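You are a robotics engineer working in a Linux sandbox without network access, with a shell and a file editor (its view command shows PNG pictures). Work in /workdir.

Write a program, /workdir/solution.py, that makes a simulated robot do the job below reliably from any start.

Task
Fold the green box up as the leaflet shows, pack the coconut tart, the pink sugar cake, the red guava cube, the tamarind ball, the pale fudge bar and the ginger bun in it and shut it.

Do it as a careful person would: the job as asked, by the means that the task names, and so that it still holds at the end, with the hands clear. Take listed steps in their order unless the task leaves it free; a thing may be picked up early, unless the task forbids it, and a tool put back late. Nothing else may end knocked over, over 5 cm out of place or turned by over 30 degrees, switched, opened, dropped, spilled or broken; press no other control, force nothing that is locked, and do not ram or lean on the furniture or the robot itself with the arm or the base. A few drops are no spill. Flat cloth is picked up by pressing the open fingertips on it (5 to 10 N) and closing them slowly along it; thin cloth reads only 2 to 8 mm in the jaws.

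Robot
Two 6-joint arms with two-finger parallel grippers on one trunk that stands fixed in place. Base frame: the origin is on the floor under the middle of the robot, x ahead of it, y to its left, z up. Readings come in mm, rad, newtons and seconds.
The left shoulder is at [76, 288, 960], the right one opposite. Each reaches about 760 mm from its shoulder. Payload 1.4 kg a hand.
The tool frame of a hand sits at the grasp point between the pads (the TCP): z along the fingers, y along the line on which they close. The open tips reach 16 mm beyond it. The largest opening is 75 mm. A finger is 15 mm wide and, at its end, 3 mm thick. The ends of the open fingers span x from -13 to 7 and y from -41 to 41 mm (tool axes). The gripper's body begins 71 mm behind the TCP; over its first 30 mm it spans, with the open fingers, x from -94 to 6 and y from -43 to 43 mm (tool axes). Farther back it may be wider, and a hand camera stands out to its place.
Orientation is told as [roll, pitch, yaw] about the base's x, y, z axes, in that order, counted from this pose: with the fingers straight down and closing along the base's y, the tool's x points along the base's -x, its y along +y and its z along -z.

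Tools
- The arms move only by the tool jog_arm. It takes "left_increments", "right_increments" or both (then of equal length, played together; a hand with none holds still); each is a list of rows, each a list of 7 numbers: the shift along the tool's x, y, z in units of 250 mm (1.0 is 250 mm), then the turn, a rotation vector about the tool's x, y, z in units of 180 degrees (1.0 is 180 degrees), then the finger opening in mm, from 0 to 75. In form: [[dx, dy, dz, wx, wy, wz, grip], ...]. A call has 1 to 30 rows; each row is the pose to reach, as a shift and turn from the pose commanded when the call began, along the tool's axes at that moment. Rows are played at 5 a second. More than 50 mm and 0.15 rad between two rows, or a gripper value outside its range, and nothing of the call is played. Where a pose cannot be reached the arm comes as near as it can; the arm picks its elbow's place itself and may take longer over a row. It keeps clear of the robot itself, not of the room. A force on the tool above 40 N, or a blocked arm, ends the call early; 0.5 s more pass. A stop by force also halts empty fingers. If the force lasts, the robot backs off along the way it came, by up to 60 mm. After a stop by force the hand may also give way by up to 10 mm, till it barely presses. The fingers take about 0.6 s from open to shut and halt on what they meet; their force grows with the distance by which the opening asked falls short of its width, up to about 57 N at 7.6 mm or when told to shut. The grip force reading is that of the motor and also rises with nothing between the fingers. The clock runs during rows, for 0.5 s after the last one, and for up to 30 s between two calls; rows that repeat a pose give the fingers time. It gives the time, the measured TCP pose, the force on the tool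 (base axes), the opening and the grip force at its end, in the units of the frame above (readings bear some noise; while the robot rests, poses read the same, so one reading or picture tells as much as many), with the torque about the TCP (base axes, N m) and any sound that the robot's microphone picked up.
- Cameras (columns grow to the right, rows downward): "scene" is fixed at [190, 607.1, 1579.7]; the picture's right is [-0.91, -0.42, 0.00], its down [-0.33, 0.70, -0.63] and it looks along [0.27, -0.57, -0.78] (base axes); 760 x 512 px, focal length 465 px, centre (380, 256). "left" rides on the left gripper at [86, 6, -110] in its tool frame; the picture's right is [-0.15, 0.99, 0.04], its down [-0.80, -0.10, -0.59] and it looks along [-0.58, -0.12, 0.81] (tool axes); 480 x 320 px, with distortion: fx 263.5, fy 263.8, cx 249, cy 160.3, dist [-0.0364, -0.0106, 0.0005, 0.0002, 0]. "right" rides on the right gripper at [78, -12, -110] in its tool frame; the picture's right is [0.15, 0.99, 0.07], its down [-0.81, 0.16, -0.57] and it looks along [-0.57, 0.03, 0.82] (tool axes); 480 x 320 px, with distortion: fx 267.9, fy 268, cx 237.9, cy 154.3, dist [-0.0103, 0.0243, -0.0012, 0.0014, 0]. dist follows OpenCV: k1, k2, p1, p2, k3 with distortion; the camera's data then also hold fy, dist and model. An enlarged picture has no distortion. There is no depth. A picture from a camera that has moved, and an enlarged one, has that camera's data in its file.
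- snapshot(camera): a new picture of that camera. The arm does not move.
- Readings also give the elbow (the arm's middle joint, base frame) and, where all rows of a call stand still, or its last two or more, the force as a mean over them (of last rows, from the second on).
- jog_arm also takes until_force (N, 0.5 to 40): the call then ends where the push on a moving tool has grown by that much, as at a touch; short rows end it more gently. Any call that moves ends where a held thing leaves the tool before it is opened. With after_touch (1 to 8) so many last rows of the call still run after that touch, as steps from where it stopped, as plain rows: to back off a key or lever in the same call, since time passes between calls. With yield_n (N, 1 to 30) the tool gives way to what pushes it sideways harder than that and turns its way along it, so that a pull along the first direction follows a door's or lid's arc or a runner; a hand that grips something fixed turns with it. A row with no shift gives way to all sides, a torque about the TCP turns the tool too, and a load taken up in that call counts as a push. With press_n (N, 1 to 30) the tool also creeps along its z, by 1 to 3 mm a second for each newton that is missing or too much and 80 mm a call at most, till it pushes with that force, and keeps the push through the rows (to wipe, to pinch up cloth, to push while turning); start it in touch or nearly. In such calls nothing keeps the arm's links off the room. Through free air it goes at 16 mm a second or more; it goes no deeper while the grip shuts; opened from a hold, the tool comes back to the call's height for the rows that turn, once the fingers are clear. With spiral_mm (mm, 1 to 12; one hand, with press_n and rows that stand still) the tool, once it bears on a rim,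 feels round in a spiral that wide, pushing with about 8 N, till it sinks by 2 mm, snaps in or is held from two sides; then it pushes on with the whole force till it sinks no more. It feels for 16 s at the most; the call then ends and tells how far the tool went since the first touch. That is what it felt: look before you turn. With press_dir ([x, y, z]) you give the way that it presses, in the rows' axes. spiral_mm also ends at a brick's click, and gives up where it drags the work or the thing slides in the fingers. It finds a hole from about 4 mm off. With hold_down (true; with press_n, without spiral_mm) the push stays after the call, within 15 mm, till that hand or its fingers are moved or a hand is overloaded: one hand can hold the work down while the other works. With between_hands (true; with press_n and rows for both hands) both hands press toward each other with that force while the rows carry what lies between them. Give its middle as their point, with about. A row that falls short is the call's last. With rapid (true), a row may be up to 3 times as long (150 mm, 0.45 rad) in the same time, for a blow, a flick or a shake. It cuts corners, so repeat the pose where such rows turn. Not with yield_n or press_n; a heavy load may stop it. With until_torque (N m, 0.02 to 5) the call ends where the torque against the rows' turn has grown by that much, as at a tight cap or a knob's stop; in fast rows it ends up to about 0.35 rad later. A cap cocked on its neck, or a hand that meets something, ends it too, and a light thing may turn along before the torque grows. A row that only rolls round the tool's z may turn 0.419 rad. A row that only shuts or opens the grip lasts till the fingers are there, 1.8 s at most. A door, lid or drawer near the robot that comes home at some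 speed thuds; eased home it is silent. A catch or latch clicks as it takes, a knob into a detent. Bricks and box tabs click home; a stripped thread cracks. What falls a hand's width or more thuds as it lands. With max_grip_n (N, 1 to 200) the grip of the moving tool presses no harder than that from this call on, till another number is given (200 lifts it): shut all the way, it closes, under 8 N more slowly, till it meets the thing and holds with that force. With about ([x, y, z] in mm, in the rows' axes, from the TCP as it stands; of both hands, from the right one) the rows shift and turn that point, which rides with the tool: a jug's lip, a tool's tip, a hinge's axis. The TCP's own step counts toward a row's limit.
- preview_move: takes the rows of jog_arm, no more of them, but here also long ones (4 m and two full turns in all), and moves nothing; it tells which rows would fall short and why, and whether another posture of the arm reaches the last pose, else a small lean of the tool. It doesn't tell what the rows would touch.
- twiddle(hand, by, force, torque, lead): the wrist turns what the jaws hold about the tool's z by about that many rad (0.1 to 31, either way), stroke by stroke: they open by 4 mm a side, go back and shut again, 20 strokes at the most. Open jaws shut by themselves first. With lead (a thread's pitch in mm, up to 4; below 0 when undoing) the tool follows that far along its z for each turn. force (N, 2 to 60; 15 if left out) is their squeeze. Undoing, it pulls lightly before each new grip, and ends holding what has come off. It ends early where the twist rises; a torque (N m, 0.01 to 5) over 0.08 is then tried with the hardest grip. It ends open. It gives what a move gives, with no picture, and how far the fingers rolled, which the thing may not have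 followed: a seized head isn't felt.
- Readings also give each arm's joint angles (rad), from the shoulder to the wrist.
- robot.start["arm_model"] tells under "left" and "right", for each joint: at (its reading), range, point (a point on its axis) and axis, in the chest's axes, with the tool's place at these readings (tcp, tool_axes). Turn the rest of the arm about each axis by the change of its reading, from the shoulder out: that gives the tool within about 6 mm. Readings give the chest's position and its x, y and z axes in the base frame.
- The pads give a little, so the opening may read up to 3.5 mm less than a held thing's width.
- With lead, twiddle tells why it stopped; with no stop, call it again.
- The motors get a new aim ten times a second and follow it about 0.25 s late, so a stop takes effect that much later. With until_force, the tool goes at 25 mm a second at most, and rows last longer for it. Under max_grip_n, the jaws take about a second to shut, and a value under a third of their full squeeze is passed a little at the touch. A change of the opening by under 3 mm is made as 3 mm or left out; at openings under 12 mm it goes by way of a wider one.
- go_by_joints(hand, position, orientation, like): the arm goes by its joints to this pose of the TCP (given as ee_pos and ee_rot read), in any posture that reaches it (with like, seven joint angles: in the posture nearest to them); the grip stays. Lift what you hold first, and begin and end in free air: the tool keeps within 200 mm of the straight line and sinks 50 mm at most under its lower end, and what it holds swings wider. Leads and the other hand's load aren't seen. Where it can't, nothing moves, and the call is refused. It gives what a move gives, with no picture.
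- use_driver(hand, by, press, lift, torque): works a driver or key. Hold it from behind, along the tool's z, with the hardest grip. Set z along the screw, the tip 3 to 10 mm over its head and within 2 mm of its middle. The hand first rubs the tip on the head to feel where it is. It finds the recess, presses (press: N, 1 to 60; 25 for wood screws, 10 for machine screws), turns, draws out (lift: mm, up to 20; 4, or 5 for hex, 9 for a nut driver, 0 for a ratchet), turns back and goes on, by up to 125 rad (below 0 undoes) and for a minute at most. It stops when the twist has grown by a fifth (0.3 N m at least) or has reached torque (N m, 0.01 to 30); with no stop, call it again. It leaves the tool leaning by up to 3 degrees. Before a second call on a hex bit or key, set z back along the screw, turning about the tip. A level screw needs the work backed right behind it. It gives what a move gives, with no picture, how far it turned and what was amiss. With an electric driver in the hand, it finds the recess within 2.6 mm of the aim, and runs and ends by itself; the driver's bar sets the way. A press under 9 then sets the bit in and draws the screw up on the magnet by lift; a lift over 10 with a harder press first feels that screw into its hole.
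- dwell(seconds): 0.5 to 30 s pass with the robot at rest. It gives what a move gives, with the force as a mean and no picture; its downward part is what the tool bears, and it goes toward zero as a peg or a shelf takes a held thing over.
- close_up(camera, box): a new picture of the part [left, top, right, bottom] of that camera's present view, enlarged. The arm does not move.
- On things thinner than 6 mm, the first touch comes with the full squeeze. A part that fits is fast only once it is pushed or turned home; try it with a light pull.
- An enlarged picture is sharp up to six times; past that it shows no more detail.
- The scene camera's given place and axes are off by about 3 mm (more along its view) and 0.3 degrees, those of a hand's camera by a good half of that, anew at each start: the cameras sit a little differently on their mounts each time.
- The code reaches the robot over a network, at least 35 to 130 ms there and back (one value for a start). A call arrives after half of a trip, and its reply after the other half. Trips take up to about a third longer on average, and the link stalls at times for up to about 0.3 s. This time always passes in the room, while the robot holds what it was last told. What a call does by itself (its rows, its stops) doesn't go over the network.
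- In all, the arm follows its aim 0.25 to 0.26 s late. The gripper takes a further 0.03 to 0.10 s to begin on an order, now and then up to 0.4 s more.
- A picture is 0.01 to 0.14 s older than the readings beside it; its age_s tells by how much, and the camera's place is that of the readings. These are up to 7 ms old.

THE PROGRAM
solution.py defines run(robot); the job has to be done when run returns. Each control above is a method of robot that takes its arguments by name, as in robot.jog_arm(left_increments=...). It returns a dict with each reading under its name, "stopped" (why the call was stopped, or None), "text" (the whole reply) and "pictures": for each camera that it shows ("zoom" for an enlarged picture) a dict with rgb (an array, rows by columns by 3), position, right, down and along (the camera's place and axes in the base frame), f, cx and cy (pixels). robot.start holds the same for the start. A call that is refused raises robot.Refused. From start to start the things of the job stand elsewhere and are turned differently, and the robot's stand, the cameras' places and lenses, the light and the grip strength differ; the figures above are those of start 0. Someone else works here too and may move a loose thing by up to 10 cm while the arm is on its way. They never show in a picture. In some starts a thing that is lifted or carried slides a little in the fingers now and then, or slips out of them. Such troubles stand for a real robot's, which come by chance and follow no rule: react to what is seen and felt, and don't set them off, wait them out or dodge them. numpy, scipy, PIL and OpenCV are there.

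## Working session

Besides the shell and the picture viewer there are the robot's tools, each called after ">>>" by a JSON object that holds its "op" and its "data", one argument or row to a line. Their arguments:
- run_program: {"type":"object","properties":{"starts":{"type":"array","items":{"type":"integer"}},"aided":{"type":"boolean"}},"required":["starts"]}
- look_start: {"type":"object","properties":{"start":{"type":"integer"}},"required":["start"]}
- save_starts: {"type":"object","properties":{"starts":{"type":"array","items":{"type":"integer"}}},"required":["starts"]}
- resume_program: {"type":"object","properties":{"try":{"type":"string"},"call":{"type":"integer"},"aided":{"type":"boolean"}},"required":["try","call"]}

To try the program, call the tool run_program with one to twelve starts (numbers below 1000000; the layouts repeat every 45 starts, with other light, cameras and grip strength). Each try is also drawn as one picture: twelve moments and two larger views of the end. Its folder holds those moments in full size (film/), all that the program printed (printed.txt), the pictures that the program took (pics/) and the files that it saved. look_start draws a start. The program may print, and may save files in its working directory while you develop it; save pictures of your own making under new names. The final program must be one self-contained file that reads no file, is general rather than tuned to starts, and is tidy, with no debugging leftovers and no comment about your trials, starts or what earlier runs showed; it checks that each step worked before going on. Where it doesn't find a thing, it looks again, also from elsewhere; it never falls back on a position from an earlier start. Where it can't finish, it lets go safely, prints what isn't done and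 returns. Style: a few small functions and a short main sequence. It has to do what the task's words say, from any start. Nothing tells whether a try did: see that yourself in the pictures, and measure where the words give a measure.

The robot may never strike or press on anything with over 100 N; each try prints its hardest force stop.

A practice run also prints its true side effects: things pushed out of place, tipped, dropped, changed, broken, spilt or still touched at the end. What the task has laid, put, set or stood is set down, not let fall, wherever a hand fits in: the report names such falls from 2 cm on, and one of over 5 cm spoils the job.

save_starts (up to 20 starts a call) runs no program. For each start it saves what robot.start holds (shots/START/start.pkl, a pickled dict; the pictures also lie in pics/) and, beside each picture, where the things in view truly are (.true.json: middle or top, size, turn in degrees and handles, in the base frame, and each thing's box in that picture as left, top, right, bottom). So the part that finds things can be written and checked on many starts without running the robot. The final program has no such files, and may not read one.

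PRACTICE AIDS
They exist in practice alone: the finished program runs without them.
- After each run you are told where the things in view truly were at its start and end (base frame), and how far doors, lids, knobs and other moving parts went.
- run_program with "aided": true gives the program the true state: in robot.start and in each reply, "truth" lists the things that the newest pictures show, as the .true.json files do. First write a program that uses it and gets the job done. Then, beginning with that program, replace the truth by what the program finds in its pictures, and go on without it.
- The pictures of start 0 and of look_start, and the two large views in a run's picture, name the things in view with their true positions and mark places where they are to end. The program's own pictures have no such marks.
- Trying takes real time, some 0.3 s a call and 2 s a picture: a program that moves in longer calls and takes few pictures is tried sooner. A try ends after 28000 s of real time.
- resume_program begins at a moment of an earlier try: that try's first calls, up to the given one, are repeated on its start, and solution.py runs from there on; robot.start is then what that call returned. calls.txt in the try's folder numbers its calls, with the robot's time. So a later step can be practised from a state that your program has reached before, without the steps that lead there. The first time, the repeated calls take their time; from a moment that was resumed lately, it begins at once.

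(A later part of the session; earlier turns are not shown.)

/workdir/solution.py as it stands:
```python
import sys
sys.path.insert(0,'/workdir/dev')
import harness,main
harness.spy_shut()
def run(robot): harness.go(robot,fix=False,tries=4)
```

>>> {"op": "run_program", "data": {
  "starts": [12,15,19,0,9,11,46,51],
  "aided": true
}}

```text
start 12: the program ran to its end; ended at 1928 s after 956 calls; force stops 1, the hardest at 40 N; side effects: none; picture: runs/139_start12/film.png
truly, at the start (base frame, mm): green box middle [471.0, 58.0, 732.0], turned 26.0 degrees; coconut tart middle [680.0, -335.0, 745.0], turned -158.0 degrees; green box inside top [471.0, 59.0, 734.0], turned 26.0 degrees; pink sugar cake middle [545.0, -337.0, 746.0], turned -179.0 degrees; red guava cube middle [605.0, -330.0, 747.0], turned -29.0 degrees; tamarind ball middle [540.0, -219.0, 749.0], turned 141.0 degrees; pale fudge bar middle [696.0, -247.0, 746.0], turned 143.0 degrees; ginger bun middle [622.0, -230.0, 746.0], turned -31.0 degrees; green box left side middle [356.0, 1.0, 732.0], turned to 0.0 degrees (shut 90.0, open 0.0); green box left back ear middle [311.0, 93.0, 732.0], turned to 0.0 degrees (shut 90.0, open 0.0); green box left front ear middle [403.0, -93.0, 732.0], turned to 0.0 degrees (shut 90.0, open 0.0); green box left lid wing middle [275.0, 189.0, 732.0], turned to 0.0 degrees (shut 90.0, open 0.0); green box back wall middle [426.0, 150.0, 732.0], turned to -0.0 degrees (shut 90.0, open 0.0); green box front wall middle [517.0, -35.0, 732.0], turned to -0.0 degrees (shut 90.0, open 0.0); green box lid middle [383.0, 238.0, 732.0], turned to -0.0 degrees (shut 90.0, open 0.0); green box wall top middle [528.0, -57.0, 732.0], turned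 to -0.0 degrees (shut 90.0, open 0.0)
truly, at the end (base frame, mm): green box inside top [385.0, 213.0, 734.0], turned 62.0 degrees; green box back wall middle [314.0, 250.0, 754.0], turned to 90.7 degrees (shut 90.0, open 0.0); green box right lid wing middle [432.0, 304.0, 755.0], turned to 87.4 degrees (shut 90.0, open 0.0); green box right side middle [436.0, 306.0, 754.0], turned to 89.5 degrees (shut 90.0, open 0.0); green box lid middle [382.0, 214.0, 772.0], turned to 91.9 degrees (shut 90.0, open 0.0); green box wall top middle [456.0, 175.0, 776.0], turned to 80.3 degrees (shut 90.0, open 0.0); green box lid flap middle [447.0, 180.0, 751.0], turned to 97.5 degrees (shut 90.0, open 0.0); green box inner wall middle [452.0, 177.0, 755.0], turned to 98.6 degrees (shut 90.0, open 0.0)
truly, parts that move: green box left side turns from 90 (shut) to 0 (open) degrees: 0 at the start, 0 to 136.8 on the way, 89.5 at the end; green box left back ear turns from 90 (shut) to 0 (open) degrees: 0 at the start, -3.6 to 149.1 on the way, 88.7 at the end; green box left front ear turns from 90 (shut) to 0 (open) degrees: 0 at the start, -3.4 to 148.5 on the way, 89.5 at the end; green box left lid wing turns from 90 (shut) to 0 (open) degrees: 0 at the start, 0 to 110 on the way, 87.4 at the end; green box back wall turns from 90 (shut) to 0 (open) degrees: -0 at the start, -0.9 to 90.7 on the way, 90.7 at the end; green box front wall turns from 90 (shut) to 0 (open) degrees: -0 at the start, -1.5 to 90.7 on the way, 89.4 at the end; green box lid turns from 90 (shut) to 0 (open) degrees: -0 at the start, -0.4 to 91.9 on the way, 91.9 at the end; green box wall top turns from 90 (shut) to 0 (open) degrees: -0 at the start, -0.1 to 97.4 on the way, 80.3 at the end

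start 15: the program ran to its end; ended at 1947 s after 1034 calls; force stops 0; side effects: none; picture: runs/139_start15/film.png
truly, at the start (base frame, mm): green box middle [369.0, 193.0, 733.0], turned 10.0 degrees; coconut tart middle [394.0, -237.0, 746.0], turned 177.0 degrees; green box inside top [369.0, 195.0, 735.0], turned 10.0 degrees; pink sugar cake middle [473.0, -268.0, 747.0], turned -83.0 degrees; red guava cube middle [514.0, -157.0, 748.0], turned 89.0 degrees; tamarind ball middle [409.0, -130.0, 750.0], turned 110.0 degrees; pale fudge bar middle [444.0, -80.0, 746.0], turned -91.0 degrees; ginger bun middle [522.0, -73.0, 748.0], turned 18.0 degrees; green box left front ear middle [262.0, 67.0, 733.0], turned to 0.0 degrees (shut 90.0, open 0.0); green box front wall middle [387.0, 92.0, 733.0], turned to -0.0 degrees (shut 90.0, open 0.0); green box wall top middle [392.0, 67.0, 733.0], turned to -0.0 degrees (shut 90.0, open 0.0); green box inner wall middle [396.0, 43.0, 733.0], turned to 0.0 degrees (shut 90.0, open 0.0); green box left side middle [243.0, 171.0, 733.0], turned to 0.0 degrees (shut 90.0, open 0.0); baking tray middle [460.0, -151.0, 735.0], turned -18.0 degrees; green box right front ear middle [514.0, 112.0, 733.0], turned to 0.0 degrees (shut 90.0, open 0.0); green box left back ear middle [225.0, 272.0, 733.0], turned to 0.0 degrees (shut 90.0, open 0.0)
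truly, at the end (base frame, mm): green box inside top [402.0, 194.0, 735.0], turned 66.0 degrees; green box back wall middle [329.0, 227.0, 755.0], turned to 90.5 degrees (shut 90.0, open 0.0); green box right lid wing middle [442.0, 289.0, 756.0], turned to 87.4 degrees (shut 90.0, open 0.0); green box right side middle [446.0, 291.0, 755.0], turned to 89.5 degrees (shut 90.0, open 0.0); green box lid middle [399.0, 196.0, 773.0], turned to 92.1 degrees (shut 90.0, open 0.0); baking tray middle [460.0, -151.0, 735.0], turned -18.0 degrees
truly, parts that move: green box left front ear turns from 90 (shut) to 0 (open) degrees: 0 at the start, -1.2 to 148.8 on the way, 89.6 at the end; green box front wall turns from 90 (shut) to 0 (open) degrees: -0 at the start, -1.3 to 91.4 on the way, 89.5 at the end; green box wall top turns from 90 (shut) to 0 (open) degrees: -0 at the start, -0.1 to 82 on the way, 77.5 at the end; green box inner wall turns from 90 (shut) to 0 (open) degrees: 0 at the start, 0 to 110.1 on the way, 101.3 at the end; green box left side turns from 90 (shut) to 0 (open) degrees: 0 at the start, 0 to 134.1 on the way, 89.5 at the end; green box right front ear turns from 90 (shut) to 0 (open) degrees: 0 at the start, -32.4 to 150.2 on the way, 89.5 at the end; green box left back ear turns from 90 (shut) to 0 (open) degrees: 0 at the start, -0.8 to 149.1 on the way, 88.8 at the end; green box back wall turns from 90 (shut) to 0 (open) degrees: -0 at the start, -0.6 to 90.5 on the way, 90.5 at the end

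start 19: the program ran to its end; ended at 2174 s after 1087 calls; force stops 2, the hardest at 90 N; side effects: none; picture: runs/139_start19/film.png
truly, at the start (base frame, mm): green box middle [465.0, 191.0, 738.0], turned 0.0 degrees; coconut tart middle [565.0, -237.0, 751.0], turned -120.0 degrees; green box inside top [465.0, 192.0, 739.0], turned 0.0 degrees; pink sugar cake middle [420.0, -243.0, 752.0], turned -23.0 degrees; red guava cube middle [477.0, -251.0, 752.0], turned -49.0 degrees; tamarind ball middle [494.0, -178.0, 755.0], turned -77.0 degrees; pale fudge bar middle [553.0, -159.0, 751.0], turned -119.0 degrees; ginger bun middle [406.0, -183.0, 751.0], turned 18.0 degrees; green box left front ear middle [337.0, 85.0, 738.0], turned to 0.0 degrees (shut 90.0, open 0.0); green box left side middle [336.0, 191.0, 738.0], turned to 0.0 degrees (shut 90.0, open 0.0); green box inner wall middle [464.0, 38.0, 738.0], turned to 0.0 degrees (shut 90.0, open 0.0); green box wall top middle [464.0, 62.0, 738.0], turned to -0.0 degrees (shut 90.0, open 0.0); green box front wall middle [464.0, 87.0, 738.0], turned to -0.0 degrees (shut 90.0, open 0.0); baking tray middle [495.0, -197.0, 740.0], turned -85.0 degrees; green box left back ear middle [337.0, 293.0, 738.0], turned to 0.0 degrees (shut 90.0, open 0.0); green box right front ear middle [592.0, 85.0, 738.0], turned to 0.0 degrees (shut 90.0, open 0.0)
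truly, at the end (base frame, mm): green box inside top [393.0, 195.0, 739.0], turned 64.0 degrees; green box right back ear middle [361.0, 302.0, 759.0], turned to 91.8 degrees (shut 90.0, open 0.0); green box back wall middle [321.0, 230.0, 759.0], turned to 88.8 degrees (shut 90.0, open 0.0); green box right lid wing middle [437.0, 288.0, 763.0], turned to 87.3 degrees (shut 90.0, open 0.0); green box right side middle [442.0, 290.0, 759.0], turned to 89.2 degrees (shut 90.0, open 0.0); green box lid middle [389.0, 197.0, 779.0], turned to 92.2 degrees (shut 90.0, open 0.0); baking tray middle [495.0, -199.0, 740.0], turned -85.0 degrees
truly, parts that move: green box left front ear turns from 90 (shut) to 0 (open) degrees: 0 at the start, -1 to 149.1 on the way, 89.6 at the end; green box left side turns from 90 (shut) to 0 (open) degrees: 0 at the start, 0 to 134.4 on the way, 89.2 at the end; green box inner wall turns from 90 (shut) to 0 (open) degrees: 0 at the start, 0 to 110.5 on the way, 98.5 at the end; green box wall top turns from 90 (shut) to 0 (open) degrees: -0 at the start, -0.1 to 91.4 on the way, 80.5 at the end; green box front wall turns from 90 (shut) to 0 (open) degrees: -0 at the start, -3 to 91 on the way, 89.4 at the end; green box left back ear turns from 90 (shut) to 0 (open) degrees: 0 at the start, -1 to 148.5 on the way, 88.9 at the end; green box right front ear turns from 90 (shut) to 0 (open) degrees: 0 at the start, -39.1 to 150.2 on the way, 89.5 at the end; green box left lid wing turns from 90 (shut) to 0 (open) degrees: 0 at the start, 0 to 119.1 on the way, 87.4 at the end

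start 0: the program ran to its end; ended at 1749 s after 908 calls; force stops 2, the hardest at 60 N; side effects: none; picture: runs/139_start0/film.png
truly, at the start (base frame, mm): green box middle [428.0, 93.0, 738.0], turned 19.0 degrees; coconut tart middle [664.0, -187.0, 751.0], turned -24.0 degrees; green box inside top [427.0, 95.0, 739.0], turned 19.0 degrees; pink sugar cake middle [620.0, -255.0, 752.0], turned -53.0 degrees; red guava cube middle [514.0, -202.0, 752.0], turned 165.0 degrees; tamarind ball middle [566.0, -325.0, 753.0], turned 88.0 degrees; pale fudge bar middle [590.0, -146.0, 750.0], turned -166.0 degrees; ginger bun middle [499.0, -278.0, 752.0], turned 173.0 degrees; green box left side middle [307.0, 51.0, 738.0], turned to 0.0 degrees (shut 90.0, open 0.0); green box left back ear middle [273.0, 149.0, 738.0], turned to 0.0 degrees (shut 90.0, open 0.0); green box left front ear middle [341.0, -48.0, 738.0], turned to 0.0 degrees (shut 90.0, open 0.0); green box back wall middle [394.0, 191.0, 738.0], turned to -0.0 degrees (shut 90.0, open 0.0); green box front wall middle [462.0, -4.0, 738.0], turned to -0.0 degrees (shut 90.0, open 0.0); green box wall top middle [470.0, -28.0, 738.0], turned to -0.0 degrees (shut 90.0, open 0.0); green box left lid wing middle [249.0, 248.0, 738.0], turned to 0.0 degrees (shut 90.0, open 0.0); green box inner wall middle [478.0, -51.0, 738.0], turned to 0.0 degrees (shut 90.0, open 0.0)
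truly, at the end (base frame, mm): green box inside top [404.0, 212.0, 739.0], turned 65.0 degrees; green box back wall middle [331.0, 246.0, 760.0], turned to 90.4 degrees (shut 90.0, open 0.0); green box right lid wing middle [446.0, 306.0, 761.0], turned to 87.4 degrees (shut 90.0, open 0.0); green box right side middle [450.0, 309.0, 760.0], turned to 89.4 degrees (shut 90.0, open 0.0); green box lid middle [401.0, 214.0, 777.0], turned to 92.2 degrees (shut 90.0, open 0.0); green box wall top middle [477.0, 179.0, 782.0], turned to 78.2 degrees (shut 90.0, open 0.0); green box lid flap middle [467.0, 183.0, 757.0], turned to 98.3 degrees (shut 90.0, open 0.0); green box inner wall middle [473.0, 181.0, 761.0], turned to 100.7 degrees (shut 90.0, open 0.0)
truly, parts that move: green box left side turns from 90 (shut) to 0 (open) degrees: 0 at the start, 0 to 135.8 on the way, 89.4 at the end; green box left back ear turns from 90 (shut) to 0 (open) degrees: 0 at the start, -2.1 to 149.2 on the way, 88.7 at the end; green box left front ear turns from 90 (shut) to 0 (open) degrees: 0 at the start, -2 to 150.3 on the way, 89.7 at the end; green box back wall turns from 90 (shut) to 0 (open) degrees: -0 at the start, -0.3 to 90.6 on the way, 90.4 at the end; green box front wall turns from 90 (shut) to 0 (open) degrees: -0 at the start, -2.4 to 91.3 on the way, 89.5 at the end; green box wall top turns from 90 (shut) to 0 (open) degrees: -0 at the start, -0.1 to 86.9 on the way, 78.2 at the end; green box left lid wing turns from 90 (shut) to 0 (open) degrees: 0 at the start, 0 to 96.6 on the way, 87.4 at the end; green box inner wall turns from 90 (shut) to 0 (open) degrees: 0 at the start, 0 to 111.1 on the way, 100.7 at the end

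start 9: the program ran to its end; ended at 1430 s after 714 calls; force stops 0; side effects: none; picture: runs/139_start9/film.png
truly, at the start (base frame, mm): green box middle [392.0, 101.0, 744.0], turned 13.0 degrees; coconut tart middle [536.0, -147.0, 757.0], turned 127.0 degrees; green box inside top [392.0, 102.0, 745.0], turned 13.0 degrees; pink sugar cake middle [569.0, -217.0, 758.0], turned 37.0 degrees; red guava cube middle [490.0, -241.0, 758.0], turned 95.0 degrees; tamarind ball middle [621.0, -266.0, 760.0], turned -51.0 degrees; pale fudge bar middle [468.0, -172.0, 756.0], turned 83.0 degrees; ginger bun middle [550.0, -311.0, 758.0], turned -107.0 degrees; green box left side middle [267.0, 72.0, 744.0], turned to 0.0 degrees (shut 90.0, open 0.0); green box left front ear middle [291.0, -31.0, 744.0], turned to 0.0 degrees (shut 90.0, open 0.0); green box front wall middle [415.0, 0.0, 744.0], turned to -0.0 degrees (shut 90.0, open 0.0); green box left back ear middle [245.0, 172.0, 744.0], turned to 0.0 degrees (shut 90.0, open 0.0); green box wall top middle [421.0, -24.0, 744.0], turned to -0.0 degrees (shut 90.0, open 0.0); green box inner wall middle [426.0, -48.0, 744.0], turned to 0.0 degrees (shut 90.0, open 0.0); green box back wall middle [369.0, 201.0, 744.0], turned to -0.0 degrees (shut 90.0, open 0.0); green box left lid wing middle [231.0, 273.0, 744.0], turned to 0.0 degrees (shut 90.0, open 0.0)
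truly, at the end (base frame, mm): green box middle [387.0, 170.0, 744.0], turned -1.0 degrees; coconut tart middle [536.0, -147.0, 757.0], turned 127.0 degrees; green box inside top [387.0, 172.0, 746.0], turned -1.0 degrees; pink sugar cake middle [569.0, -217.0, 758.0], turned 37.0 degrees; red guava cube middle [490.0, -241.0, 758.0], turned 95.0 degrees; tamarind ball middle [621.0, -266.0, 760.0], turned -51.0 degrees; pale fudge bar middle [468.0, -172.0, 756.0], turned 83.0 degrees; ginger bun middle [550.0, -311.0, 758.0], turned -107.0 degrees; green box inner wall middle [385.0, 83.0, 791.0], turned to 66.5 degrees (shut 90.0, open 0.0); green box left side middle [276.0, 172.0, 765.0], turned to 80.0 degrees (shut 90.0, open 0.0); green box left front ear middle [302.0, 92.0, 770.0], turned to 86.3 degrees (shut 90.0, open 0.0); green box wall top middle [385.0, 63.0, 782.0], turned to 44.7 degrees (shut 90.0, open 0.0); green box front wall middle [385.0, 75.0, 761.0], turned to 52.4 degrees (shut 90.0, open 0.0); green box left back ear middle [302.0, 251.0, 769.0], turned to 86.8 degrees (shut 90.0, open 0.0); green box right front ear middle [465.0, 90.0, 766.0], turned to 88.8 degrees (shut 90.0, open 0.0); green box right side middle [494.0, 168.0, 766.0], turned to 88.2 degrees (shut 90.0, open 0.0)
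truly, parts that move: green box left side turns from 90 (shut) to 0 (open) degrees: 0 at the start, 0 to 133.5 on the way, 80 at the end; green box left front ear turns from 90 (shut) to 0 (open) degrees: 0 at the start, -0.8 to 148.8 on the way, 86.3 at the end; green box front wall turns from 90 (shut) to 0 (open) degrees: -0 at the start, -3.1 to 90.9 on the way, 52.4 at the end; green box left back ear turns from 90 (shut) to 0 (open) degrees: 0 at the start, -0.7 to 148.5 on the way, 86.8 at the end; green box wall top turns from 90 (shut) to 0 (open) degrees: -0 at the start, -0.1 to 77.4 on the way, 44.7 at the end; green box inner wall turns from 90 (shut) to 0 (open) degrees: 0 at the start, 0 to 112.7 on the way, 66.5 at the end; green box back wall turns from 90 (shut) to 0 (open) degrees: -0 at the start, -1 to 9.9 on the way, -0 at the end; green box left lid wing turns from 90 (shut) to 0 (open) degrees: 0 at the start, 0 to 1.2 on the way, 1 at the end
FAILED front_wall_over

start 11: the program ran to its end; ended at 1251 s after 642 calls; force stops 1, the hardest at 40 N; side effects: none; picture: runs/139_start11/film.png
truly, at the start (base frame, mm): green box middle [483.0, -34.0, 736.0], turned -19.0 degrees; coconut tart middle [554.0, -305.0, 749.0], turned -26.0 degrees; green box inside top [483.0, -32.0, 737.0], turned -19.0 degrees; pink sugar cake middle [610.0, -450.0, 751.0], turned 139.0 degrees; red guava cube middle [544.0, -375.0, 751.0], turned -14.0 degrees; tamarind ball middle [463.0, -406.0, 752.0], turned -29.0 degrees; pale fudge bar middle [465.0, -318.0, 750.0], turned -95.0 degrees; ginger bun middle [520.0, -487.0, 749.0], turned 160.0 degrees; green box left side middle [361.0, 8.0, 736.0], turned to 0.0 degrees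 (shut 90.0, open 0.0); green box left front ear middle [327.0, -92.0, 736.0], turned to 0.0 degrees (shut 90.0, open 0.0); green box left back ear middle [395.0, 105.0, 736.0], turned to 0.0 degrees (shut 90.0, open 0.0); green box front wall middle [449.0, -131.0, 736.0], turned to -0.0 degrees (shut 90.0, open 0.0); green box wall top middle [441.0, -155.0, 736.0], turned to -0.0 degrees (shut 90.0, open 0.0); green box inner wall middle [433.0, -178.0, 736.0], turned to 0.0 degrees (shut 90.0, open 0.0); green box back wall middle [516.0, 64.0, 736.0], turned to -0.0 degrees (shut 90.0, open 0.0); green box left lid wing middle [437.0, 198.0, 736.0], turned to 0.0 degrees (shut 90.0, open 0.0)
truly, at the end (base frame, mm): green box middle [391.0, 163.0, 736.0], turned -1.0 degrees; coconut tart middle [555.0, -306.0, 749.0], turned -26.0 degrees; green box inside top [391.0, 165.0, 737.0], turned -1.0 degrees; pink sugar cake middle [610.0, -451.0, 751.0], turned 139.0 degrees; red guava cube middle [545.0, -375.0, 751.0], turned -15.0 degrees; tamarind ball middle [463.0, -406.0, 752.0], turned -29.0 degrees; pale fudge bar middle [466.0, -319.0, 750.0], turned -96.0 degrees; ginger bun middle [520.0, -488.0, 749.0], turned 160.0 degrees; green box inner wall middle [389.0, 76.0, 784.0], turned to 69.7 degrees (shut 90.0, open 0.0); green box left front ear middle [306.0, 85.0, 761.0], turned to 87.2 degrees (shut 90.0, open 0.0); green box left side middle [281.0, 165.0, 757.0], turned to 80.9 degrees (shut 90.0, open 0.0); green box wall top middle [389.0, 56.0, 774.0], turned to 38.9 degrees (shut 90.0, open 0.0); green box front wall middle [389.0, 69.0, 753.0], turned to 52.6 degrees (shut 90.0, open 0.0); green box left back ear middle [306.0, 245.0, 761.0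], turned to 86.0 degrees (shut 90.0, open 0.0); green box right front ear middle [470.0, 83.0, 759.0], turned to 88.4 degrees (shut 90.0, open 0.0); green box right side middle [498.0, 162.0, 758.0], turned to 87.0 degrees (shut 90.0, open 0.0)
truly, parts that move: green box left side turns from 90 (shut) to 0 (open) degrees: 0 at the start, 0 to 135.8 on the way, 80.9 at the end; green box left front ear turns from 90 (shut) to 0 (open) degrees: 0 at the start, -1.9 to 151.1 on the way, 87.2 at the end; green box left back ear turns from 90 (shut) to 0 (open) degrees: 0 at the start, -3.1 to 147 on the way, 86 at the end; green box front wall turns from 90 (shut) to 0 (open) degrees: -0 at the start, -3.6 to 91.1 on the way, 52.6 at the end; green box wall top turns from 90 (shut) to 0 (open) degrees: -0 at the start, -0.1 to 78.5 on the way, 38.9 at the end; green box inner wall turns from 90 (shut) to 0 (open) degrees: 0 at the start, 0 to 121.2 on the way, 69.7 at the end; green box back wall turns from 90 (shut) to 0 (open) degrees: -0 at the start, -1.9 to 11.9 on the way, -0 at the end; green box left lid wing turns from 90 (shut) to 0 (open) degrees: 0 at the start, 0 to 0.1 on the way, 0 at the end
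FAILED front_wall_over

start 46: the program ran to its end; ended at 1125 s after 524 calls; force stops 5, the hardest at 69 N; side effects: none; picture: runs/139_start46/film.png
truly, at the start (base frame, mm): green box middle [449.0, 225.0, 746.0], turned 10.0 degrees; coconut tart middle [386.0, -222.0, 760.0], turned -132.0 degrees; green box inside top [449.0, 227.0, 748.0], turned 10.0 degrees; pink sugar cake middle [368.0, -57.0, 761.0], turned -103.0 degrees; red guava cube middle [454.0, -130.0, 761.0], turned 2.0 degrees; tamarind ball middle [367.0, -112.0, 764.0], turned -85.0 degrees; pale fudge bar middle [455.0, -214.0, 759.0], turned 110.0 degrees; ginger bun middle [439.0, -22.0, 761.0], turned 80.0 degrees; green box left front ear middle [342.0, 99.0, 746.0], turned to 0.0 degrees (shut 90.0, open 0.0); green box left side middle [323.0, 202.0, 746.0], turned to 0.0 degrees (shut 90.0, open 0.0); green box front wall middle [468.0, 124.0, 746.0], turned to -0.0 degrees (shut 90.0, open 0.0); green box wall top middle [472.0, 99.0, 746.0], turned to -0.0 degrees (shut 90.0, open 0.0); baking tray middle [420.0, -120.0, 749.0], turned -178.0 degrees; green box inner wall middle [477.0, 75.0, 746.0], turned to 0.0 degrees (shut 90.0, open 0.0); green box left back ear middle [305.0, 303.0, 746.0], turned to 0.0 degrees (shut 90.0, open 0.0); green box back wall middle [431.0, 327.0, 746.0], turned to -0.0 degrees (shut 90.0, open 0.0)
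truly, at the end (base frame, mm): green box middle [389.0, 173.0, 746.0], turned -1.0 degrees; coconut tart middle [386.0, -222.0, 760.0], turned -132.0 degrees; green box inside top [389.0, 175.0, 748.0], turned -1.0 degrees; pink sugar cake middle [368.0, -57.0, 761.0], turned -103.0 degrees; red guava cube middle [454.0, -130.0, 761.0], turned 2.0 degrees; tamarind ball middle [367.0, -112.0, 764.0], turned -85.0 degrees; pale fudge bar middle [455.0, -214.0, 759.0], turned 110.0 degrees; ginger bun middle [439.0, -22.0, 761.0], turned 80.0 degrees; green box wall top middle [388.0, 95.0, 790.0], turned to 74.9 degrees (shut 90.0, open 0.0); green box inner wall middle [388.0, 98.0, 770.0], turned to 103.9 degrees (shut 90.0, open 0.0); green box left side middle [282.0, 175.0, 768.0], turned to 88.4 degrees (shut 90.0, open 0.0); green box front wall middle [388.0, 91.0, 768.0], turned to 89.6 degrees (shut 90.0, open 0.0); green box left back ear middle [307.0, 254.0, 768.0], turned to 87.1 degrees (shut 90.0, open 0.0); green box back wall middle [390.0, 276.0, 746.0], turned to 0.0 degrees (shut 90.0, open 0.0); green box right side middle [496.0, 172.0, 768.0], turned to 88.4 degrees (shut 90.0, open 0.0); green box right back ear middle [473.0, 254.0, 768.0], turned to 81.1 degrees (shut 90.0, open 0.0)
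truly, parts that move: green box left front ear turns from 90 (shut) to 0 (open) degrees: 0 at the start, -6.8 to 148.3 on the way, 89.5 at the end; green box left side turns from 90 (shut) to 0 (open) degrees: 0 at the start, 0 to 139.1 on the way, 88.4 at the end; green box front wall turns from 90 (shut) to 0 (open) degrees: -0 at the start, -1.6 to 91.4 on the way, 89.6 at the end; green box wall top turns from 90 (shut) to 0 (open) degrees: -0 at the start, -0.1 to 79 on the way, 74.9 at the end; green box inner wall turns from 90 (shut) to 0 (open) degrees: 0 at the start, 0 to 110.9 on the way, 103.9 at the end; green box left back ear turns from 90 (shut) to 0 (open) degrees: 0 at the start, -7 to 148.8 on the way, 87.1 at the end; green box back wall turns from 90 (shut) to 0 (open) degrees: -0 at the start, -1.1 to 12.2 on the way, 0 at the end; green box left lid wing turns from 90 (shut) to 0 (open) degrees: 0 at the start, 0 to 0.9 on the way, 0.9 at the end
FAILED front_wall_over

start 51: the program ran to its end; ended at 1812 s after 921 calls; force stops 5, the hardest at 44 N; side effects: none; picture: runs/139_start51/film.png
truly, at the start (base frame, mm): green box middle [412.0, 267.0, 751.0], turned 8.0 degrees; coconut tart middle [538.0, -245.0, 764.0], turned 42.0 degrees; green box inside top [412.0, 269.0, 752.0], turned 8.0 degrees; pink sugar cake middle [383.0, -142.0, 766.0], turned 143.0 degrees; red guava cube middle [463.0, -160.0, 766.0], turned -142.0 degrees; tamarind ball middle [503.0, -103.0, 768.0], turned -10.0 degrees; pale fudge bar middle [570.0, -125.0, 764.0], turned 159.0 degrees; ginger bun middle [419.0, -90.0, 766.0], turned 97.0 degrees; green box left front ear middle [300.0, 146.0, 751.0], turned to 0.0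 degrees (shut 90.0, open 0.0); green box left side middle [285.0, 250.0, 751.0], turned to 0.0 degrees (shut 90.0, open 0.0); green box front wall middle [426.0, 165.0, 751.0], turned to -0.0 degrees (shut 90.0, open 0.0); green box wall top middle [430.0, 140.0, 751.0], turned to -0.0 degrees (shut 90.0, open 0.0); green box inner wall middle [433.0, 116.0, 751.0], turned to 0.0 degrees (shut 90.0, open 0.0); green box left back ear middle [272.0, 352.0, 751.0], turned to 0.0 degrees (shut 90.0, open 0.0); green box back wall middle [399.0, 369.0, 751.0], turned to -0.0 degrees (shut 90.0, open 0.0); green box right front ear middle [553.0, 180.0, 751.0], turned to 0.0 degrees (shut 90.0, open 0.0)
truly, at the end (base frame, mm): green box middle [373.0, 210.0, 751.0], turned 60.0 degrees; green box inside top [371.0, 211.0, 752.0], turned 60.0 degrees; green box back wall middle [302.0, 251.0, 773.0], turned to 89.2 degrees (shut 90.0, open 0.0); green box right side middle [426.0, 302.0, 773.0], turned to 89.9 degrees (shut 90.0, open 0.0); green box lid middle [368.0, 213.0, 791.0], turned to 92.7 degrees (shut 90.0, open 0.0); baking tray middle [477.0, -158.0, 754.0], turned -121.0 degrees; green box wall top middle [441.0, 170.0, 795.0], turned to 80.4 degrees (shut 90.0, open 0.0); green box lid flap middle [431.0, 176.0, 772.0], turned to 97.6 degrees (shut 90.0, open 0.0); green box inner wall middle [437.0, 172.0, 774.0], turned to 98.5 degrees (shut 90.0, open 0.0); green box left lid wing middle [318.0, 123.0, 775.0], turned to 87.4 degrees (shut 90.0, open 0.0); green box front wall middle [443.0, 169.0, 773.0], turned to 89.4 degrees (shut 90.0, open 0.0); green box left side middle [319.0, 118.0, 773.0], turned to 89.4 degrees (shut 90.0, open 0.0)
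truly, parts that move: green box left front ear turns from 90 (shut) to 0 (open) degrees: 0 at the start, -2.5 to 150.7 on the way, 89.5 at the end; green box left side turns from 90 (shut) to 0 (open) degrees: 0 at the start, 0 to 136.2 on the way, 89.4 at the end; green box front wall turns from 90 (shut) to 0 (open) degrees: -0 at the start, -2.3 to 91 on the way, 89.4 at the end; green box wall top turns from 90 (shut) to 0 (open) degrees: -0 at the start, -0.1 to 89.8 on the way, 80.4 at the end; green box inner wall turns from 90 (shut) to 0 (open) degrees: 0 at the start, 0 to 109.8 on the way, 98.5 at the end; green box left back ear turns from 90 (shut) to 0 (open) degrees: 0 at the start, -2.6 to 148.7 on the way, 92.5 at the end; green box back wall turns from 90 (shut) to 0 (open) degrees: -0 at the start, -0.5 to 90.6 on the way, 89.2 at the end; green box right front ear turns from 90 (shut) to 0 (open) degrees: 0 at the start, -35 to 148.7 on the way, 89.5 at the end
```

```bash
cd /workdir; for s in 9 11 46 19 0 51 12 15; do echo == $s; awk '/STEP front_wall_over/,/STEP back_wall_up/' runs/139_start$s/log.txt | cut -c1-220; done
```

```text
== 9
387 STEP front_wall_over t 845.9 real 1035
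392   pinch w 2.0 e [2. 0. 2.] f [0. 0. 0.]
414   follow w 39.7 e [-1. -2. -3.] f [ 1.  4. -6.]
449 look [393. 167.  -1.] err [ 1.3 -1.4  0.3] sup 0.88 {'front': (50, 52), 'top': (52, 45), 'inner': (60, 66), 'near side': (78, 80), 'far side': (90, 88)} 
449 !! front_wall_over: the tabs do not hold
458 look [391. 168.  -1.] err [-0.4 -0.  -0.1] sup 0.75 {'top': (52, 45), 'inner': (59, 66)} 
460 look [391. 168.  -1.] err [-0.4 -0.6 -0.2] sup 0.65 {'top': (52, 45), 'inner': (59, 66)} 
465   pinch w 2.0 e [-0.  0.  2.] f [0. 0. 0.]
474 look [388. 238.   0.] err [-0.2  0.4  0.4] sup 0.77 {'top': (52, 45), 'inner': (59, 66)} 
480   pinch w 2.0 e [1. 1. 0.] f [0. 0. 0.]
498   follow w 40.0 e [ 1. -1.  3.] f [-1. -2. -4.]
500 stop go stopped in row 10 (right hand): the held thing left the tool; the commanded pose is now the measured
538 look [387. 167.  -0.] err [ 1.3 -1.3  0.6] sup 0.88 {'front': (50, 52), 'top': (53, 45), 'inner': (59, 66), 'near side': (80, 80), 'far side': (89, 88)} 
538 !! front_wall_over: the tabs do not hold
547 look [385. 169.  -1.] err [-0.4  0.4  0.4] sup 0.75 {'top': (53, 45), 'inner': (59, 66)} 
549 look [385. 169.  -1.] err [-0.7  0.1  0.5] sup 0.71 {'top': (54, 45), 'inner': (58, 66)} 
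555   pinch w 2.0 e [1. 1. 1.] f [0. 0. 0.]
562 look [387. 240.   1.] err [ 1.1 -0.5  0.9] sup 0.71 {'top': (54, 45), 'inner': (58, 66)} 
566   pinch w 2.0 e [2. 0. 3.] f [0. 0. 0.]
583   follow w 40.3 e [ 2. -1.  3.] f [-1. -1. -4.]
617 look [391. 167.  -0.] err [ 0.1 -1.9  0.5] sup 0.88 {'front': (50, 52), 'top': (53, 45), 'inner': (61, 66), 'near side': (80, 80), 'far side': (90, 88)} 
617 !! front_wall_over: the tabs do not hold
626 look [390. 170.  -1.] err [-0.4  0.2  0.2] sup 0.75 {'top': (52, 45), 'inner': (60, 66)} 
628 look [391. 170.  -1.] err [-0.2  0.3  0.2] sup 0.66 {'top': (52, 45), 'inner': (60, 66)} 
635   pinch w 2.0 e [ 1. -1.  1.] f [0. 0. 0.]
641 look [387. 238.   1.] err [1.  0.8 1.3] sup 0.72 {'top': (52, 45), 'inner': (60, 66)} 
649   pinch w 2.0 e [ 2. -1.  2.] f [0. 0. 0.]
666   follow w 40.3 e [ 1. -0.  3.] f [-1. -1. -4.]
703 look [387. 168.  -1.] err [ 0.4 -1.2  0.3] sup 0.88 {'front': (51, 52), 'top': (52, 45), 'inner': (60, 66), 'near side': (81, 80), 'far side': (89, 88)} 
703 !! front_wall_over: the tabs do not hold
712 look [386. 170.  -1.] err [-0.7  0.5  0.2] sup 0.76 {'top': (52, 45), 'inner': (60, 66)} 
714 look [387. 169.  -1.] err [-0.1  0.1  0.3] sup 0.66 {'top': (52, 45), 'inner': (60, 66)} 
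== 11
313 STEP front_wall_over t 674.7 real 832
317   pinch w 1.9 e [2. 2. 2.] f [0. 0. 0.]
338   follow w 40.3 e [ 1. -3. -4.] f [-0.  4. -5.]
353 stop go stopped in row 6 (right hand): the force on the tool passed its limit at 40 N (the readings are from
380 look [394. 170.  -0.] err [3.3 1.1 0.9] sup 0.84 {'front': (47, 52), 'top': (55, 46), 'inner': (61, 67), 'near side': (80, 81), 'far side': (90, 87)} 
380 !! front_wall_over: the tabs do not hold
389 look [392. 167.  -1.] err [ 0.5 -1.9  0.2] sup 0.86 {'top': (55, 46), 'inner': (60, 67)} 
391 look [391. 172.  -0.] err [0.4 3.1 0.6] sup 0.72 {'top': (56, 46), 'inner': (59, 67)} 
397   pinch w 1.9 e [-1.  2.  2.] f [0. 0. 0.]
403 look [388. 233.   2.] err [2.7 2.4 1.1] sup 0.71 {'top': (56, 46), 'inner': (58, 66)} 
409   pinch w 1.9 e [1. 1. 2.] f [0. 0. 0.]
431   follow w 41.0 e [ 1. -1.  4.] f [-2. -4. -9.]
464 look [390. 170.  -0.] err [-0.2 -0.9  0.6] sup 0.87 {'front': (50, 53), 'top': (52, 39), 'inner': (57, 70), 'near side': (78, 81), 'far side': (88, 87)} 
464 !! front_wall_over: the tabs do not hold
473 look [390. 168.  -1.] err [ 0.2 -2.4  0.1] sup 0.87 {'top': (53, 39), 'inner': (57, 70)} 
475 look [390. 172.  -1.] err [0.1 1.7 0.4] sup 0.79 {'top': (53, 39), 'inner': (56, 70)} 
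480   pinch w 1.9 e [2. 1. 2.] f [0. 0. 0.]
490 look [388. 236.   1.] err [-0.8  2.7  1.3] sup 0.84 {'top': (53, 39), 'inner': (56, 69)} 
499   pinch w 1.9 e [ 1. -0.  0.] f [0. 0. 0.]
514   follow w 40.3 e [ 2. -1.  3.] f [-1. -1. -2.]
549 look [396. 173.  -0.] err [1.8 0.9 0.8] sup 0.83 {'front': (48, 53), 'top': (54, 39), 'inner': (60, 70), 'near side': (80, 81), 'far side': (91, 87)} 
549 !! front_wall_over: the tabs do not hold
558 look [395. 170.  -1.] err [ 0.4 -1.4 -0. ] sup 0.87 {'top': (54, 39), 'inner': (59, 70)} 
560 look [394. 176.  -1.] err [0.  4.4 0.3] sup 0.77 {'top': (54, 39), 'inner': (58, 70)} 
566   pinch w 1.9 e [-2.  0. -0.] f [0. 0. 0.]
573 look [388. 234.   2.] err [2.5 2.6 1.8] sup 0.78 {'top': (54, 39), 'inner': (58, 70)} 
577   pinch w 1.9 e [1. 1. 1.] f [0. 0. 0.]
593   follow w 40.7 e [ 1. -1.  3.] f [-1. -1. -4.]
595 stop go stopped in row 15 (right hand): the held thing left the tool; the commanded pose is now the measured
631 look [390. 169.   0.] err [-0.3 -1.1  1.1] sup 0.86 {'front': (51, 53), 'top': (51, 39), 'inner': (57, 70), 'near side': (79, 81), 'far side': (88, 87)} 
631 !! front_wall_over: the tabs do not hold
640 look [390. 168.  -1.] err [-0.2 -1.7  0.2] sup 0.88 {'top': (52, 39), 'inner': (58, 70)} 
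642 look [391. 172.  -0.] err [1.  2.4 0.8] sup 0.79 {'top': (53, 39), 'inner': (57, 70)} 
== 46
315 STEP front_wall_over t 737.5 real 894
320   pinch w 1.9 e [-0.  0. -0.] f [0. 0. 0.]
343   follow w 39.7 e [-1. -3. -9.] f [ 1.  7. -7.]
345 stop go stopped in row 30 (right hand): the force on the tool passed its limit at 69 N (the readings are fro
364 stop go stopped in row 3 (right hand): the force on the tool passed its limit at 40 N (the readings are from
364 !! front_wall_over: stopped in row 3 (right hand): the force on the tool passed its limit at 40 N (the readings are from after the stop); the commanded pose is now the measured one
378 look [384. 157.   0.] err [ 1.2 -0.4  0.1] sup 0.72 {'front': (46, 90), 'top': (27, 72), 'inner': (27, 107)} 
380 look [382. 158.   0.] err [-0.3 -0.   0.2] sup 0.53 {'front': (46, 90), 'top': (27, 72), 'inner': (27, 107)} 
385   pinch w 2.2 e [-1.  2.  1.] f [0. 0. 0.]
391 look [383. 237.   0.] err [-4.1  0.7  0.1] sup 0.44 {'front': (46, 90), 'top': (27, 72), 'inner': (27, 107), 'near front ear': (85, 90)} 
395   pinch w 2.2 e [-1.  1.  2.] f [0. 0. 0.]
408   follow w 39.4 e [-1. -3. -2.] f [-0. -0. -0.]
443 look [380. 167.  -0.] err [-4.  -2.2 -0.3] sup 0.89 {'front': (95, 90), 'top': (80, 75), 'inner': (98, 104), 'near side': (86, 88), 'far side': (90, 88)} 
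443 !! front_wall_over: the tabs do not hold
452 look [386. 167.  -0.] err [ 1.2 -1.4 -0.4] sup 0.77 {'top': (80, 75), 'inner': (98, 104)} 
454 look [385. 167.   0.] err [ 0.1 -1.6  0.1] sup 0.83 {'front': (94, 90), 'top': (80, 75), 'inner': (98, 104), 'near front ear': (85, 90)} 
459   pinch w 8.7 e [0. 2. 2.] f [0. 0. 0.]
474 stop go stopped in row 9 (right hand): the force on the tool passed its limit at 40 N (the readings are from
489 look [385. 165.   0.] err [-3.6 -0.1  0.4] sup 0.91 {'front': (96, 90), 'top': (81, 75), 'inner': (98, 104), 'near side': (86, 88), 'far side': (91, 88)} 
489 !! front_wall_over: the tabs do not hold
498 look [390. 164.  -0.] err [ 1.5 -1.1 -0. ] sup 0.77 {'front': (94, 90), 'top': (81, 75), 'inner': (98, 104)} 
500 look [389. 163.   0.] err [ 0.4 -1.4  0.5] sup 0.82 {'front': (95, 90), 'top': (81, 75), 'inner': (98, 104), 'near front ear': (85, 90)} 
505   pinch w 8.4 e [ 1.  1. -1.] f [0. 0. 0.]
511 stop go stopped in row 3 (right hand): the force on the tool passed its limit at 48 N (the readings are from
511 !! front_wall_over: stopped in row 3 (right hand): the force on the tool passed its limit at 48 N (the readings are from after the stop); the commanded pose is now the measured one
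522 look [392. 167.  -1.] err [ 1.2 -1.1  0.2] sup 0.78 {'front': (94, 90), 'top': (81, 75), 'inner': (98, 104), 'near front ear': (85, 90)} 
524 look [390. 167.  -0.] err [-0.7 -0.9  0.7] sup 0.82 {'front': (94, 90), 'top': (81, 75), 'inner': (98, 104), 'near front ear': (84, 90)} 
== 19
346 STEP front_wall_over t 770.8 real 955
350   pinch w 2.1 e [-1.  0. -0.] f [0. 0. 0.]
372   follow w 40.7 e [-1. -6. -9.] f [ 0.  3. -6.]
380 stop go stopped in row 14 (right hand): the force on the tool passed its limit at 40 N (the readings are fro
391 stop go stopped in row 3 (right hand): the force on the tool passed its limit at 90 N (the readings are from
391 heard  click, click
391 !! front_wall_over: stopped in row 3 (right hand): the force on the tool passed its limit at 90 N (the readings are from after the stop); the commanded pose is now the measured one
405 look [387. 165.  -1.] err [0.8 0.3 0.2] sup 0.73 {'front': (83, 89), 'top': (32, 81), 'inner': (28, 98), 'near side': (79, 89)} 
407 look [392. 166.  -0.] err [5.7 0.9 0.8] sup 0.59 {'front': (81, 89), 'top': (18, 81), 'inner': (13, 98), 'near side': (80, 89)} 
413   pinch w 8.5 e [-0.  1.  1.] f [0. 0. 0.]
422 look [377. 161.  -1.] err [-5.  -3.4  0.4] sup 0.85 {'front': (96, 89), 'top': (80, 80), 'inner': (98, 99), 'near side': (91, 89), 'far side': (90, 90)} 
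422 look [383. 165.  -1.] err [0.9 0.1 0.1] sup 0.85 {} 
422 STEP back_wall_up t 910.2 real 1159
== 0
312 STEP front_wall_over t 677.2 real 855
316   pinch w 2.0 e [ 1. -0.  0.] f [0. 0. 0.]
339   follow w 39.6 e [ 0. -3. -8.] f [ 1.  5. -7.]
341 stop go stopped in row 28 (right hand): the force on the tool passed its limit at 60 N (the readings are fro
346 stop go stopped in row 12 (right hand): the force on the tool passed its limit at 40 N (the readings are fro
357 heard  click, click
367 look [383. 162.  -0.] err [-3.6 -5.1 -0.1] sup 0.89 {'front': (96, 89), 'top': (80, 79), 'inner': (98, 100), 'near side': (80, 89), 'far side': (90, 89)} 
367 look [388. 166.  -0.] err [ 0.8 -1.9 -0.2] sup 0.89 {} 
367 STEP back_wall_up t 766.6 real 1005
== 51
348 STEP front_wall_over t 723.9 real 892
354   pinch w 2.2 e [-0.  1.  1.] f [0. 0. 0.]
375   follow w 40.5 e [-0. -6. -8.] f [-0.  3. -6.]
377 stop go stopped in row 18 (right hand): the force on the tool passed its limit at 40 N (the readings are fro
383 stop go stopped in row 13 (right hand): the force on the tool passed its limit at 40 N (the readings are fro
394 heard  click, click
408 look [384. 164.  -0.] err [-4.3 -3.8 -0.2] sup 0.92 {'front': (96, 89), 'top': (80, 81), 'inner': (98, 98), 'near side': (78, 89), 'far side': (88, 89)} 
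408 look [391. 169.  -0.] err [ 3.3  0.8 -0.4] sup 0.92 {} 
408 STEP back_wall_up t 824.1 real 1069
== 12
341 STEP front_wall_over t 744.9 real 953
347   pinch w 2.1 e [-2.  0.  1.] f [0. 0. 0.]
369   follow w 40.2 e [ 3. -5. -5.] f [-0.  3. -6.]
377 stop go stopped in row 13 (right hand): the force on the tool passed its limit at 40 N (the readings are fro
382 heard  click, click
392 look [374. 164.   0.] err [-6.9 -3.2  0.1] sup 0.91 {'front': (97, 89), 'top': (80, 80), 'inner': (98, 98), 'near side': (81, 89), 'far side': (91, 90)} 
392 look [379. 167.   0.] err [-1.1 -0.4  0.1] sup 0.91 {} 
392 STEP back_wall_up t 829.1 real 1093
== 15
327 STEP front_wall_over t 704.1 real 894
331   pinch w 1.9 e [2. 2. 1.] f [0. 0. 0.]
355   follow w 40.6 e [-2. -2. -8.] f [ 1.  6. -8.]
369 heard  click, click
377 look [380. 166.  -0.] err [-3.4 -5.3 -0.1] sup 0.92 {'front': (96, 89), 'top': (80, 79), 'inner': (98, 100), 'near side': (79, 89), 'far side': (88, 89)} 
377 look [384. 170.  -0.] err [ 0.5 -1.3 -0.2] sup 0.92 {} 
377 STEP back_wall_up t 788.6 real 1041
```

```bash
cd /workdir && cat dev/spy_lock.py; cp dev/spy_lock.py solution.py
```

```text
import sys
sys.path.insert(0,'/workdir/dev')
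import harness,main
from harness import *
main.find_again=lambda *a:False
def spy(L,R,box):
    _go=Arm.go
    def go(s,*a,**k):
        _go(s,*a,**k)
        if sys._getframe(1).f_code.co_name in('roll_over','roll_down','lock_tabs','front_wall_over'):
            P=box.place;t=truth(s.robot.snapshot(camera='right'))
            u=truth(s.robot.last);t=np.where(np.isnan(t),u,t);I=lambda v:' '.join('%.1f'%x for x in v)
            say('~',(P.R.T@(R.pose()[0]-P.origin)+[0,81.5,0]).round(),R.width,'a',I(t[4+INDEX[k]] for k in FRONT+('near front ear','far front ear','near side','far side','base')))
    Arm.go=go
def run(robot): harness.go(robot,'front_wall_over',steps=[spy,main.front_wall_over],fix=False,tries=1)
```

>>> {"op": "resume_program", "data": {
  "try": "139_start9",
  "call": 387,
  "aided": true
}}

```text
start 9: the program ran to its end; ended at 931 s after 63 calls; force stops 0; side effects: none; picture: runs/140_start9/film.png
truly, at the start (base frame, mm): green box middle [392.0, 101.0, 744.0], turned 13.0 degrees; coconut tart middle [536.0, -147.0, 757.0], turned 127.0 degrees; green box inside top [392.0, 102.0, 745.0], turned 13.0 degrees; pink sugar cake middle [569.0, -217.0, 758.0], turned 37.0 degrees; red guava cube middle [490.0, -241.0, 758.0], turned 95.0 degrees; tamarind ball middle [621.0, -266.0, 760.0], turned -51.0 degrees; pale fudge bar middle [468.0, -172.0, 756.0], turned 83.0 degrees; ginger bun middle [550.0, -311.0, 758.0], turned -107.0 degrees; green box left side middle [267.0, 72.0, 744.0], turned to 0.0 degrees (shut 90.0, open 0.0); green box left front ear middle [291.0, -31.0, 744.0], turned to 0.0 degrees (shut 90.0, open 0.0); green box front wall middle [415.0, 0.0, 744.0], turned to -0.0 degrees (shut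 90.0, open 0.0); green box left back ear middle [245.0, 172.0, 744.0], turned to 0.0 degrees (shut 90.0, open 0.0); green box wall top middle [421.0, -24.0, 744.0], turned to -0.0 degrees (shut 90.0, open 0.0); green box inner wall middle [426.0, -48.0, 744.0], turned to 0.0 degrees (shut 90.0, open 0.0); green box back wall middle [369.0, 201.0, 744.0], turned to -0.0 degrees (shut 90.0, open 0.0); green box left lid wing middle [231.0, 273.0, 744.0], turned to 0.0 degrees (shut 90.0, open 0.0)
truly, at the end (base frame, mm): green box middle [386.0, 169.0, 744.0], turned 0.0 degrees; coconut tart middle [536.0, -147.0, 757.0], turned 127.0 degrees; green box inside top [386.0, 171.0, 745.0], turned 0.0 degrees; pink sugar cake middle [569.0, -217.0, 758.0], turned 37.0 degrees; red guava cube middle [490.0, -241.0, 758.0], turned 95.0 degrees; tamarind ball middle [621.0, -266.0, 760.0], turned -51.0 degrees; pale fudge bar middle [468.0, -172.0, 756.0], turned 83.0 degrees; ginger bun middle [550.0, -311.0, 758.0], turned -107.0 degrees; green box wall top middle [386.0, 91.0, 788.0], turned to 79.4 degrees (shut 90.0, open 0.0); green box inner wall middle [386.0, 94.0, 767.0], turned to 99.4 degrees (shut 90.0, open 0.0); green box front wall middle [386.0, 87.0, 766.0], turned to 89.4 degrees (shut 90.0, open 0.0); green box left side middle [279.0, 169.0, 766.0], turned to 88.5 degrees (shut 90.0, open 0.0); green box right side middle [493.0, 169.0, 766.0], turned to 88.8 degrees (shut 90.0, open 0.0); green box left back ear middle [304.0, 249.0, 766.0], turned to 87.7 degrees (shut 90.0, open 0.0); green box right back ear middle [469.0, 248.0, 766.0], turned to 88.2 degrees (shut 90.0, open 0.0); green box back wall middle [387.0, 272.0, 744.0], turned to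 -0.0 degrees (shut 90.0, open 0.0)
truly, parts that move: green box left side turns from 90 (shut) to 0 (open) degrees: 0 at the start, 0 to 133.5 on the way, 88.5 at the end; green box left front ear turns from 90 (shut) to 0 (open) degrees: 0 at the start, -0.8 to 148.8 on the way, 89.5 at the end; green box front wall turns from 90 (shut) to 0 (open) degrees: -0 at the start, -3.1 to 91.2 on the way, 89.4 at the end; green box left back ear turns from 90 (shut) to 0 (open) degrees: 0 at the start, -0.7 to 148.5 on the way, 87.7 at the end; green box wall top turns from 90 (shut) to 0 (open) degrees: -0 at the start, -0.1 to 87.5 on the way, 79.4 at the end; green box inner wall turns from 90 (shut) to 0 (open) degrees: 0 at the start, 0 to 109.5 on the way, 99.4 at the end; green box back wall turns from 90 (shut) to 0 (open) degrees: -0 at the start, -0.5 to 9.9 on the way, -0 at the end; green box left lid wing turns from 90 (shut) to 0 (open) degrees: 0 at the start, 0 to 1.2 on the way, 1.1 at the end
```

```bash
cd /workdir && cut -c1-170 runs/140_start9/log.txt; sed -n '412,448p' runs/139_start9/calls.txt | cut -c1-200 | head -8; ls runs/139_start9 | head -50 | tr '\n' ' '
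```

```text
0 /workdir/runs/139_start9/front_wall_over.pkl 0.8000000000000469
387 resumed 0.0030000000000000027
387 STEP spy t 846.0 real 0
387 STEP front_wall_over t 846.0 real 0
393   pinch w 2.0 e [2. 2. 1.] f [0. 0. 0.]
395 ~ [ -47. -203.  176.] 0.0 a 33.2 nan nan 88.2 nan 89.5 nan 0.0
418   follow w 39.7 e [-1. -3. -8.] f [ 1.  5. -8.]
420 ~ [-67.  16.  32.] 39.7 a 91.1 80.7 10.9 101.8 101.5 87.8 nan 0.0
423 ~ [-67.  12.   3.] 39.4 a 87.5 86.8 57.7 89.4 89.4 88.6 nan 1.0
425 ~ [-63.   8.   2.] 16.2 a 88.8 74.9 95.0 89.6 89.5 87.8 nan 1.0
427 ~ [-64.   8.   3.] 15.4 a 88.9 73.5 97.5 89.5 89.5 88.2 nan 0.0
431 ~ [-65.  28.  -0.] 9.0 a 89.9 70.7 109.5 89.6 89.6 88.2 nan 0.0
433 ~ [-67.  10.   7.] 11.9 a 89.7 72.4 106.2 89.6 89.6 88.2 nan 0.0
437 ~ [-64.   4.  27.] 8.7 a 89.8 72.7 107.5 89.6 89.6 88.3 nan 0.0
438 heard  click, click
439 ~ [-67.   1.  20.] 9.3 a 89.6 80.4 100.1 89.6 89.6 88.5 nan 0.0
441 ~ [-66.   5.  25.] 9.3 a 89.6 80.4 100.1 89.6 89.6 88.5 nan 0.0
443 ~ [-63.   6.  20.] 12.2 a 89.4 79.4 99.4 89.5 89.5 88.5 nan 0.0
445 ~ [-63.  10.  26.] 71.9 a 89.4 79.4 99.4 89.5 89.5 88.5 nan 0.0
450 look [380. 163.   0.] err [-6.3 -5.8  0.2] sup 0.90 {'front': (97, 89), 'top': (80, 79), 'inner': (98, 99), 'near side': (84, 88), 'far side': (90, 89)} 
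450 look [386. 165.   0.] err [ 0.2 -2.9  0.2] sup 0.90 {} 
450 END real 153
412 878.5 s jog_arm
413 879.4 s jog_arm
414 880.1 s jog_arm
415 881.5 s jog_arm
416 888.1 s jog_arm
417 889.2 s jog_arm
418 895.2 s jog_arm
419 896.0 s jog_arm
at101.pkl at103.pkl at115.pkl at124.pkl at134.pkl at143.pkl at152.pkl at161.pkl at182.pkl at184.pkl at186.pkl at188.pkl at198.pkl at208.pkl at217.pkl at226.pkl at242.pkl at244.pkl at254.pkl at264.pkl at274.pkl at285.pkl at301.pkl at330.pkl at361.pkl at387.pkl at449.pkl at458.pkl at460.pkl at474.pkl at538.pkl at547.pkl at549.pkl at562.pkl at617.pkl at626.pkl at628.pkl at641.pkl at703.pkl at712.pkl at714.pkl at87.pkl at94.pkl calls.txt ears_in.pkl film film.png front_wall_over.pkl front_wall_up.pkl get_bearings.pkl 
```

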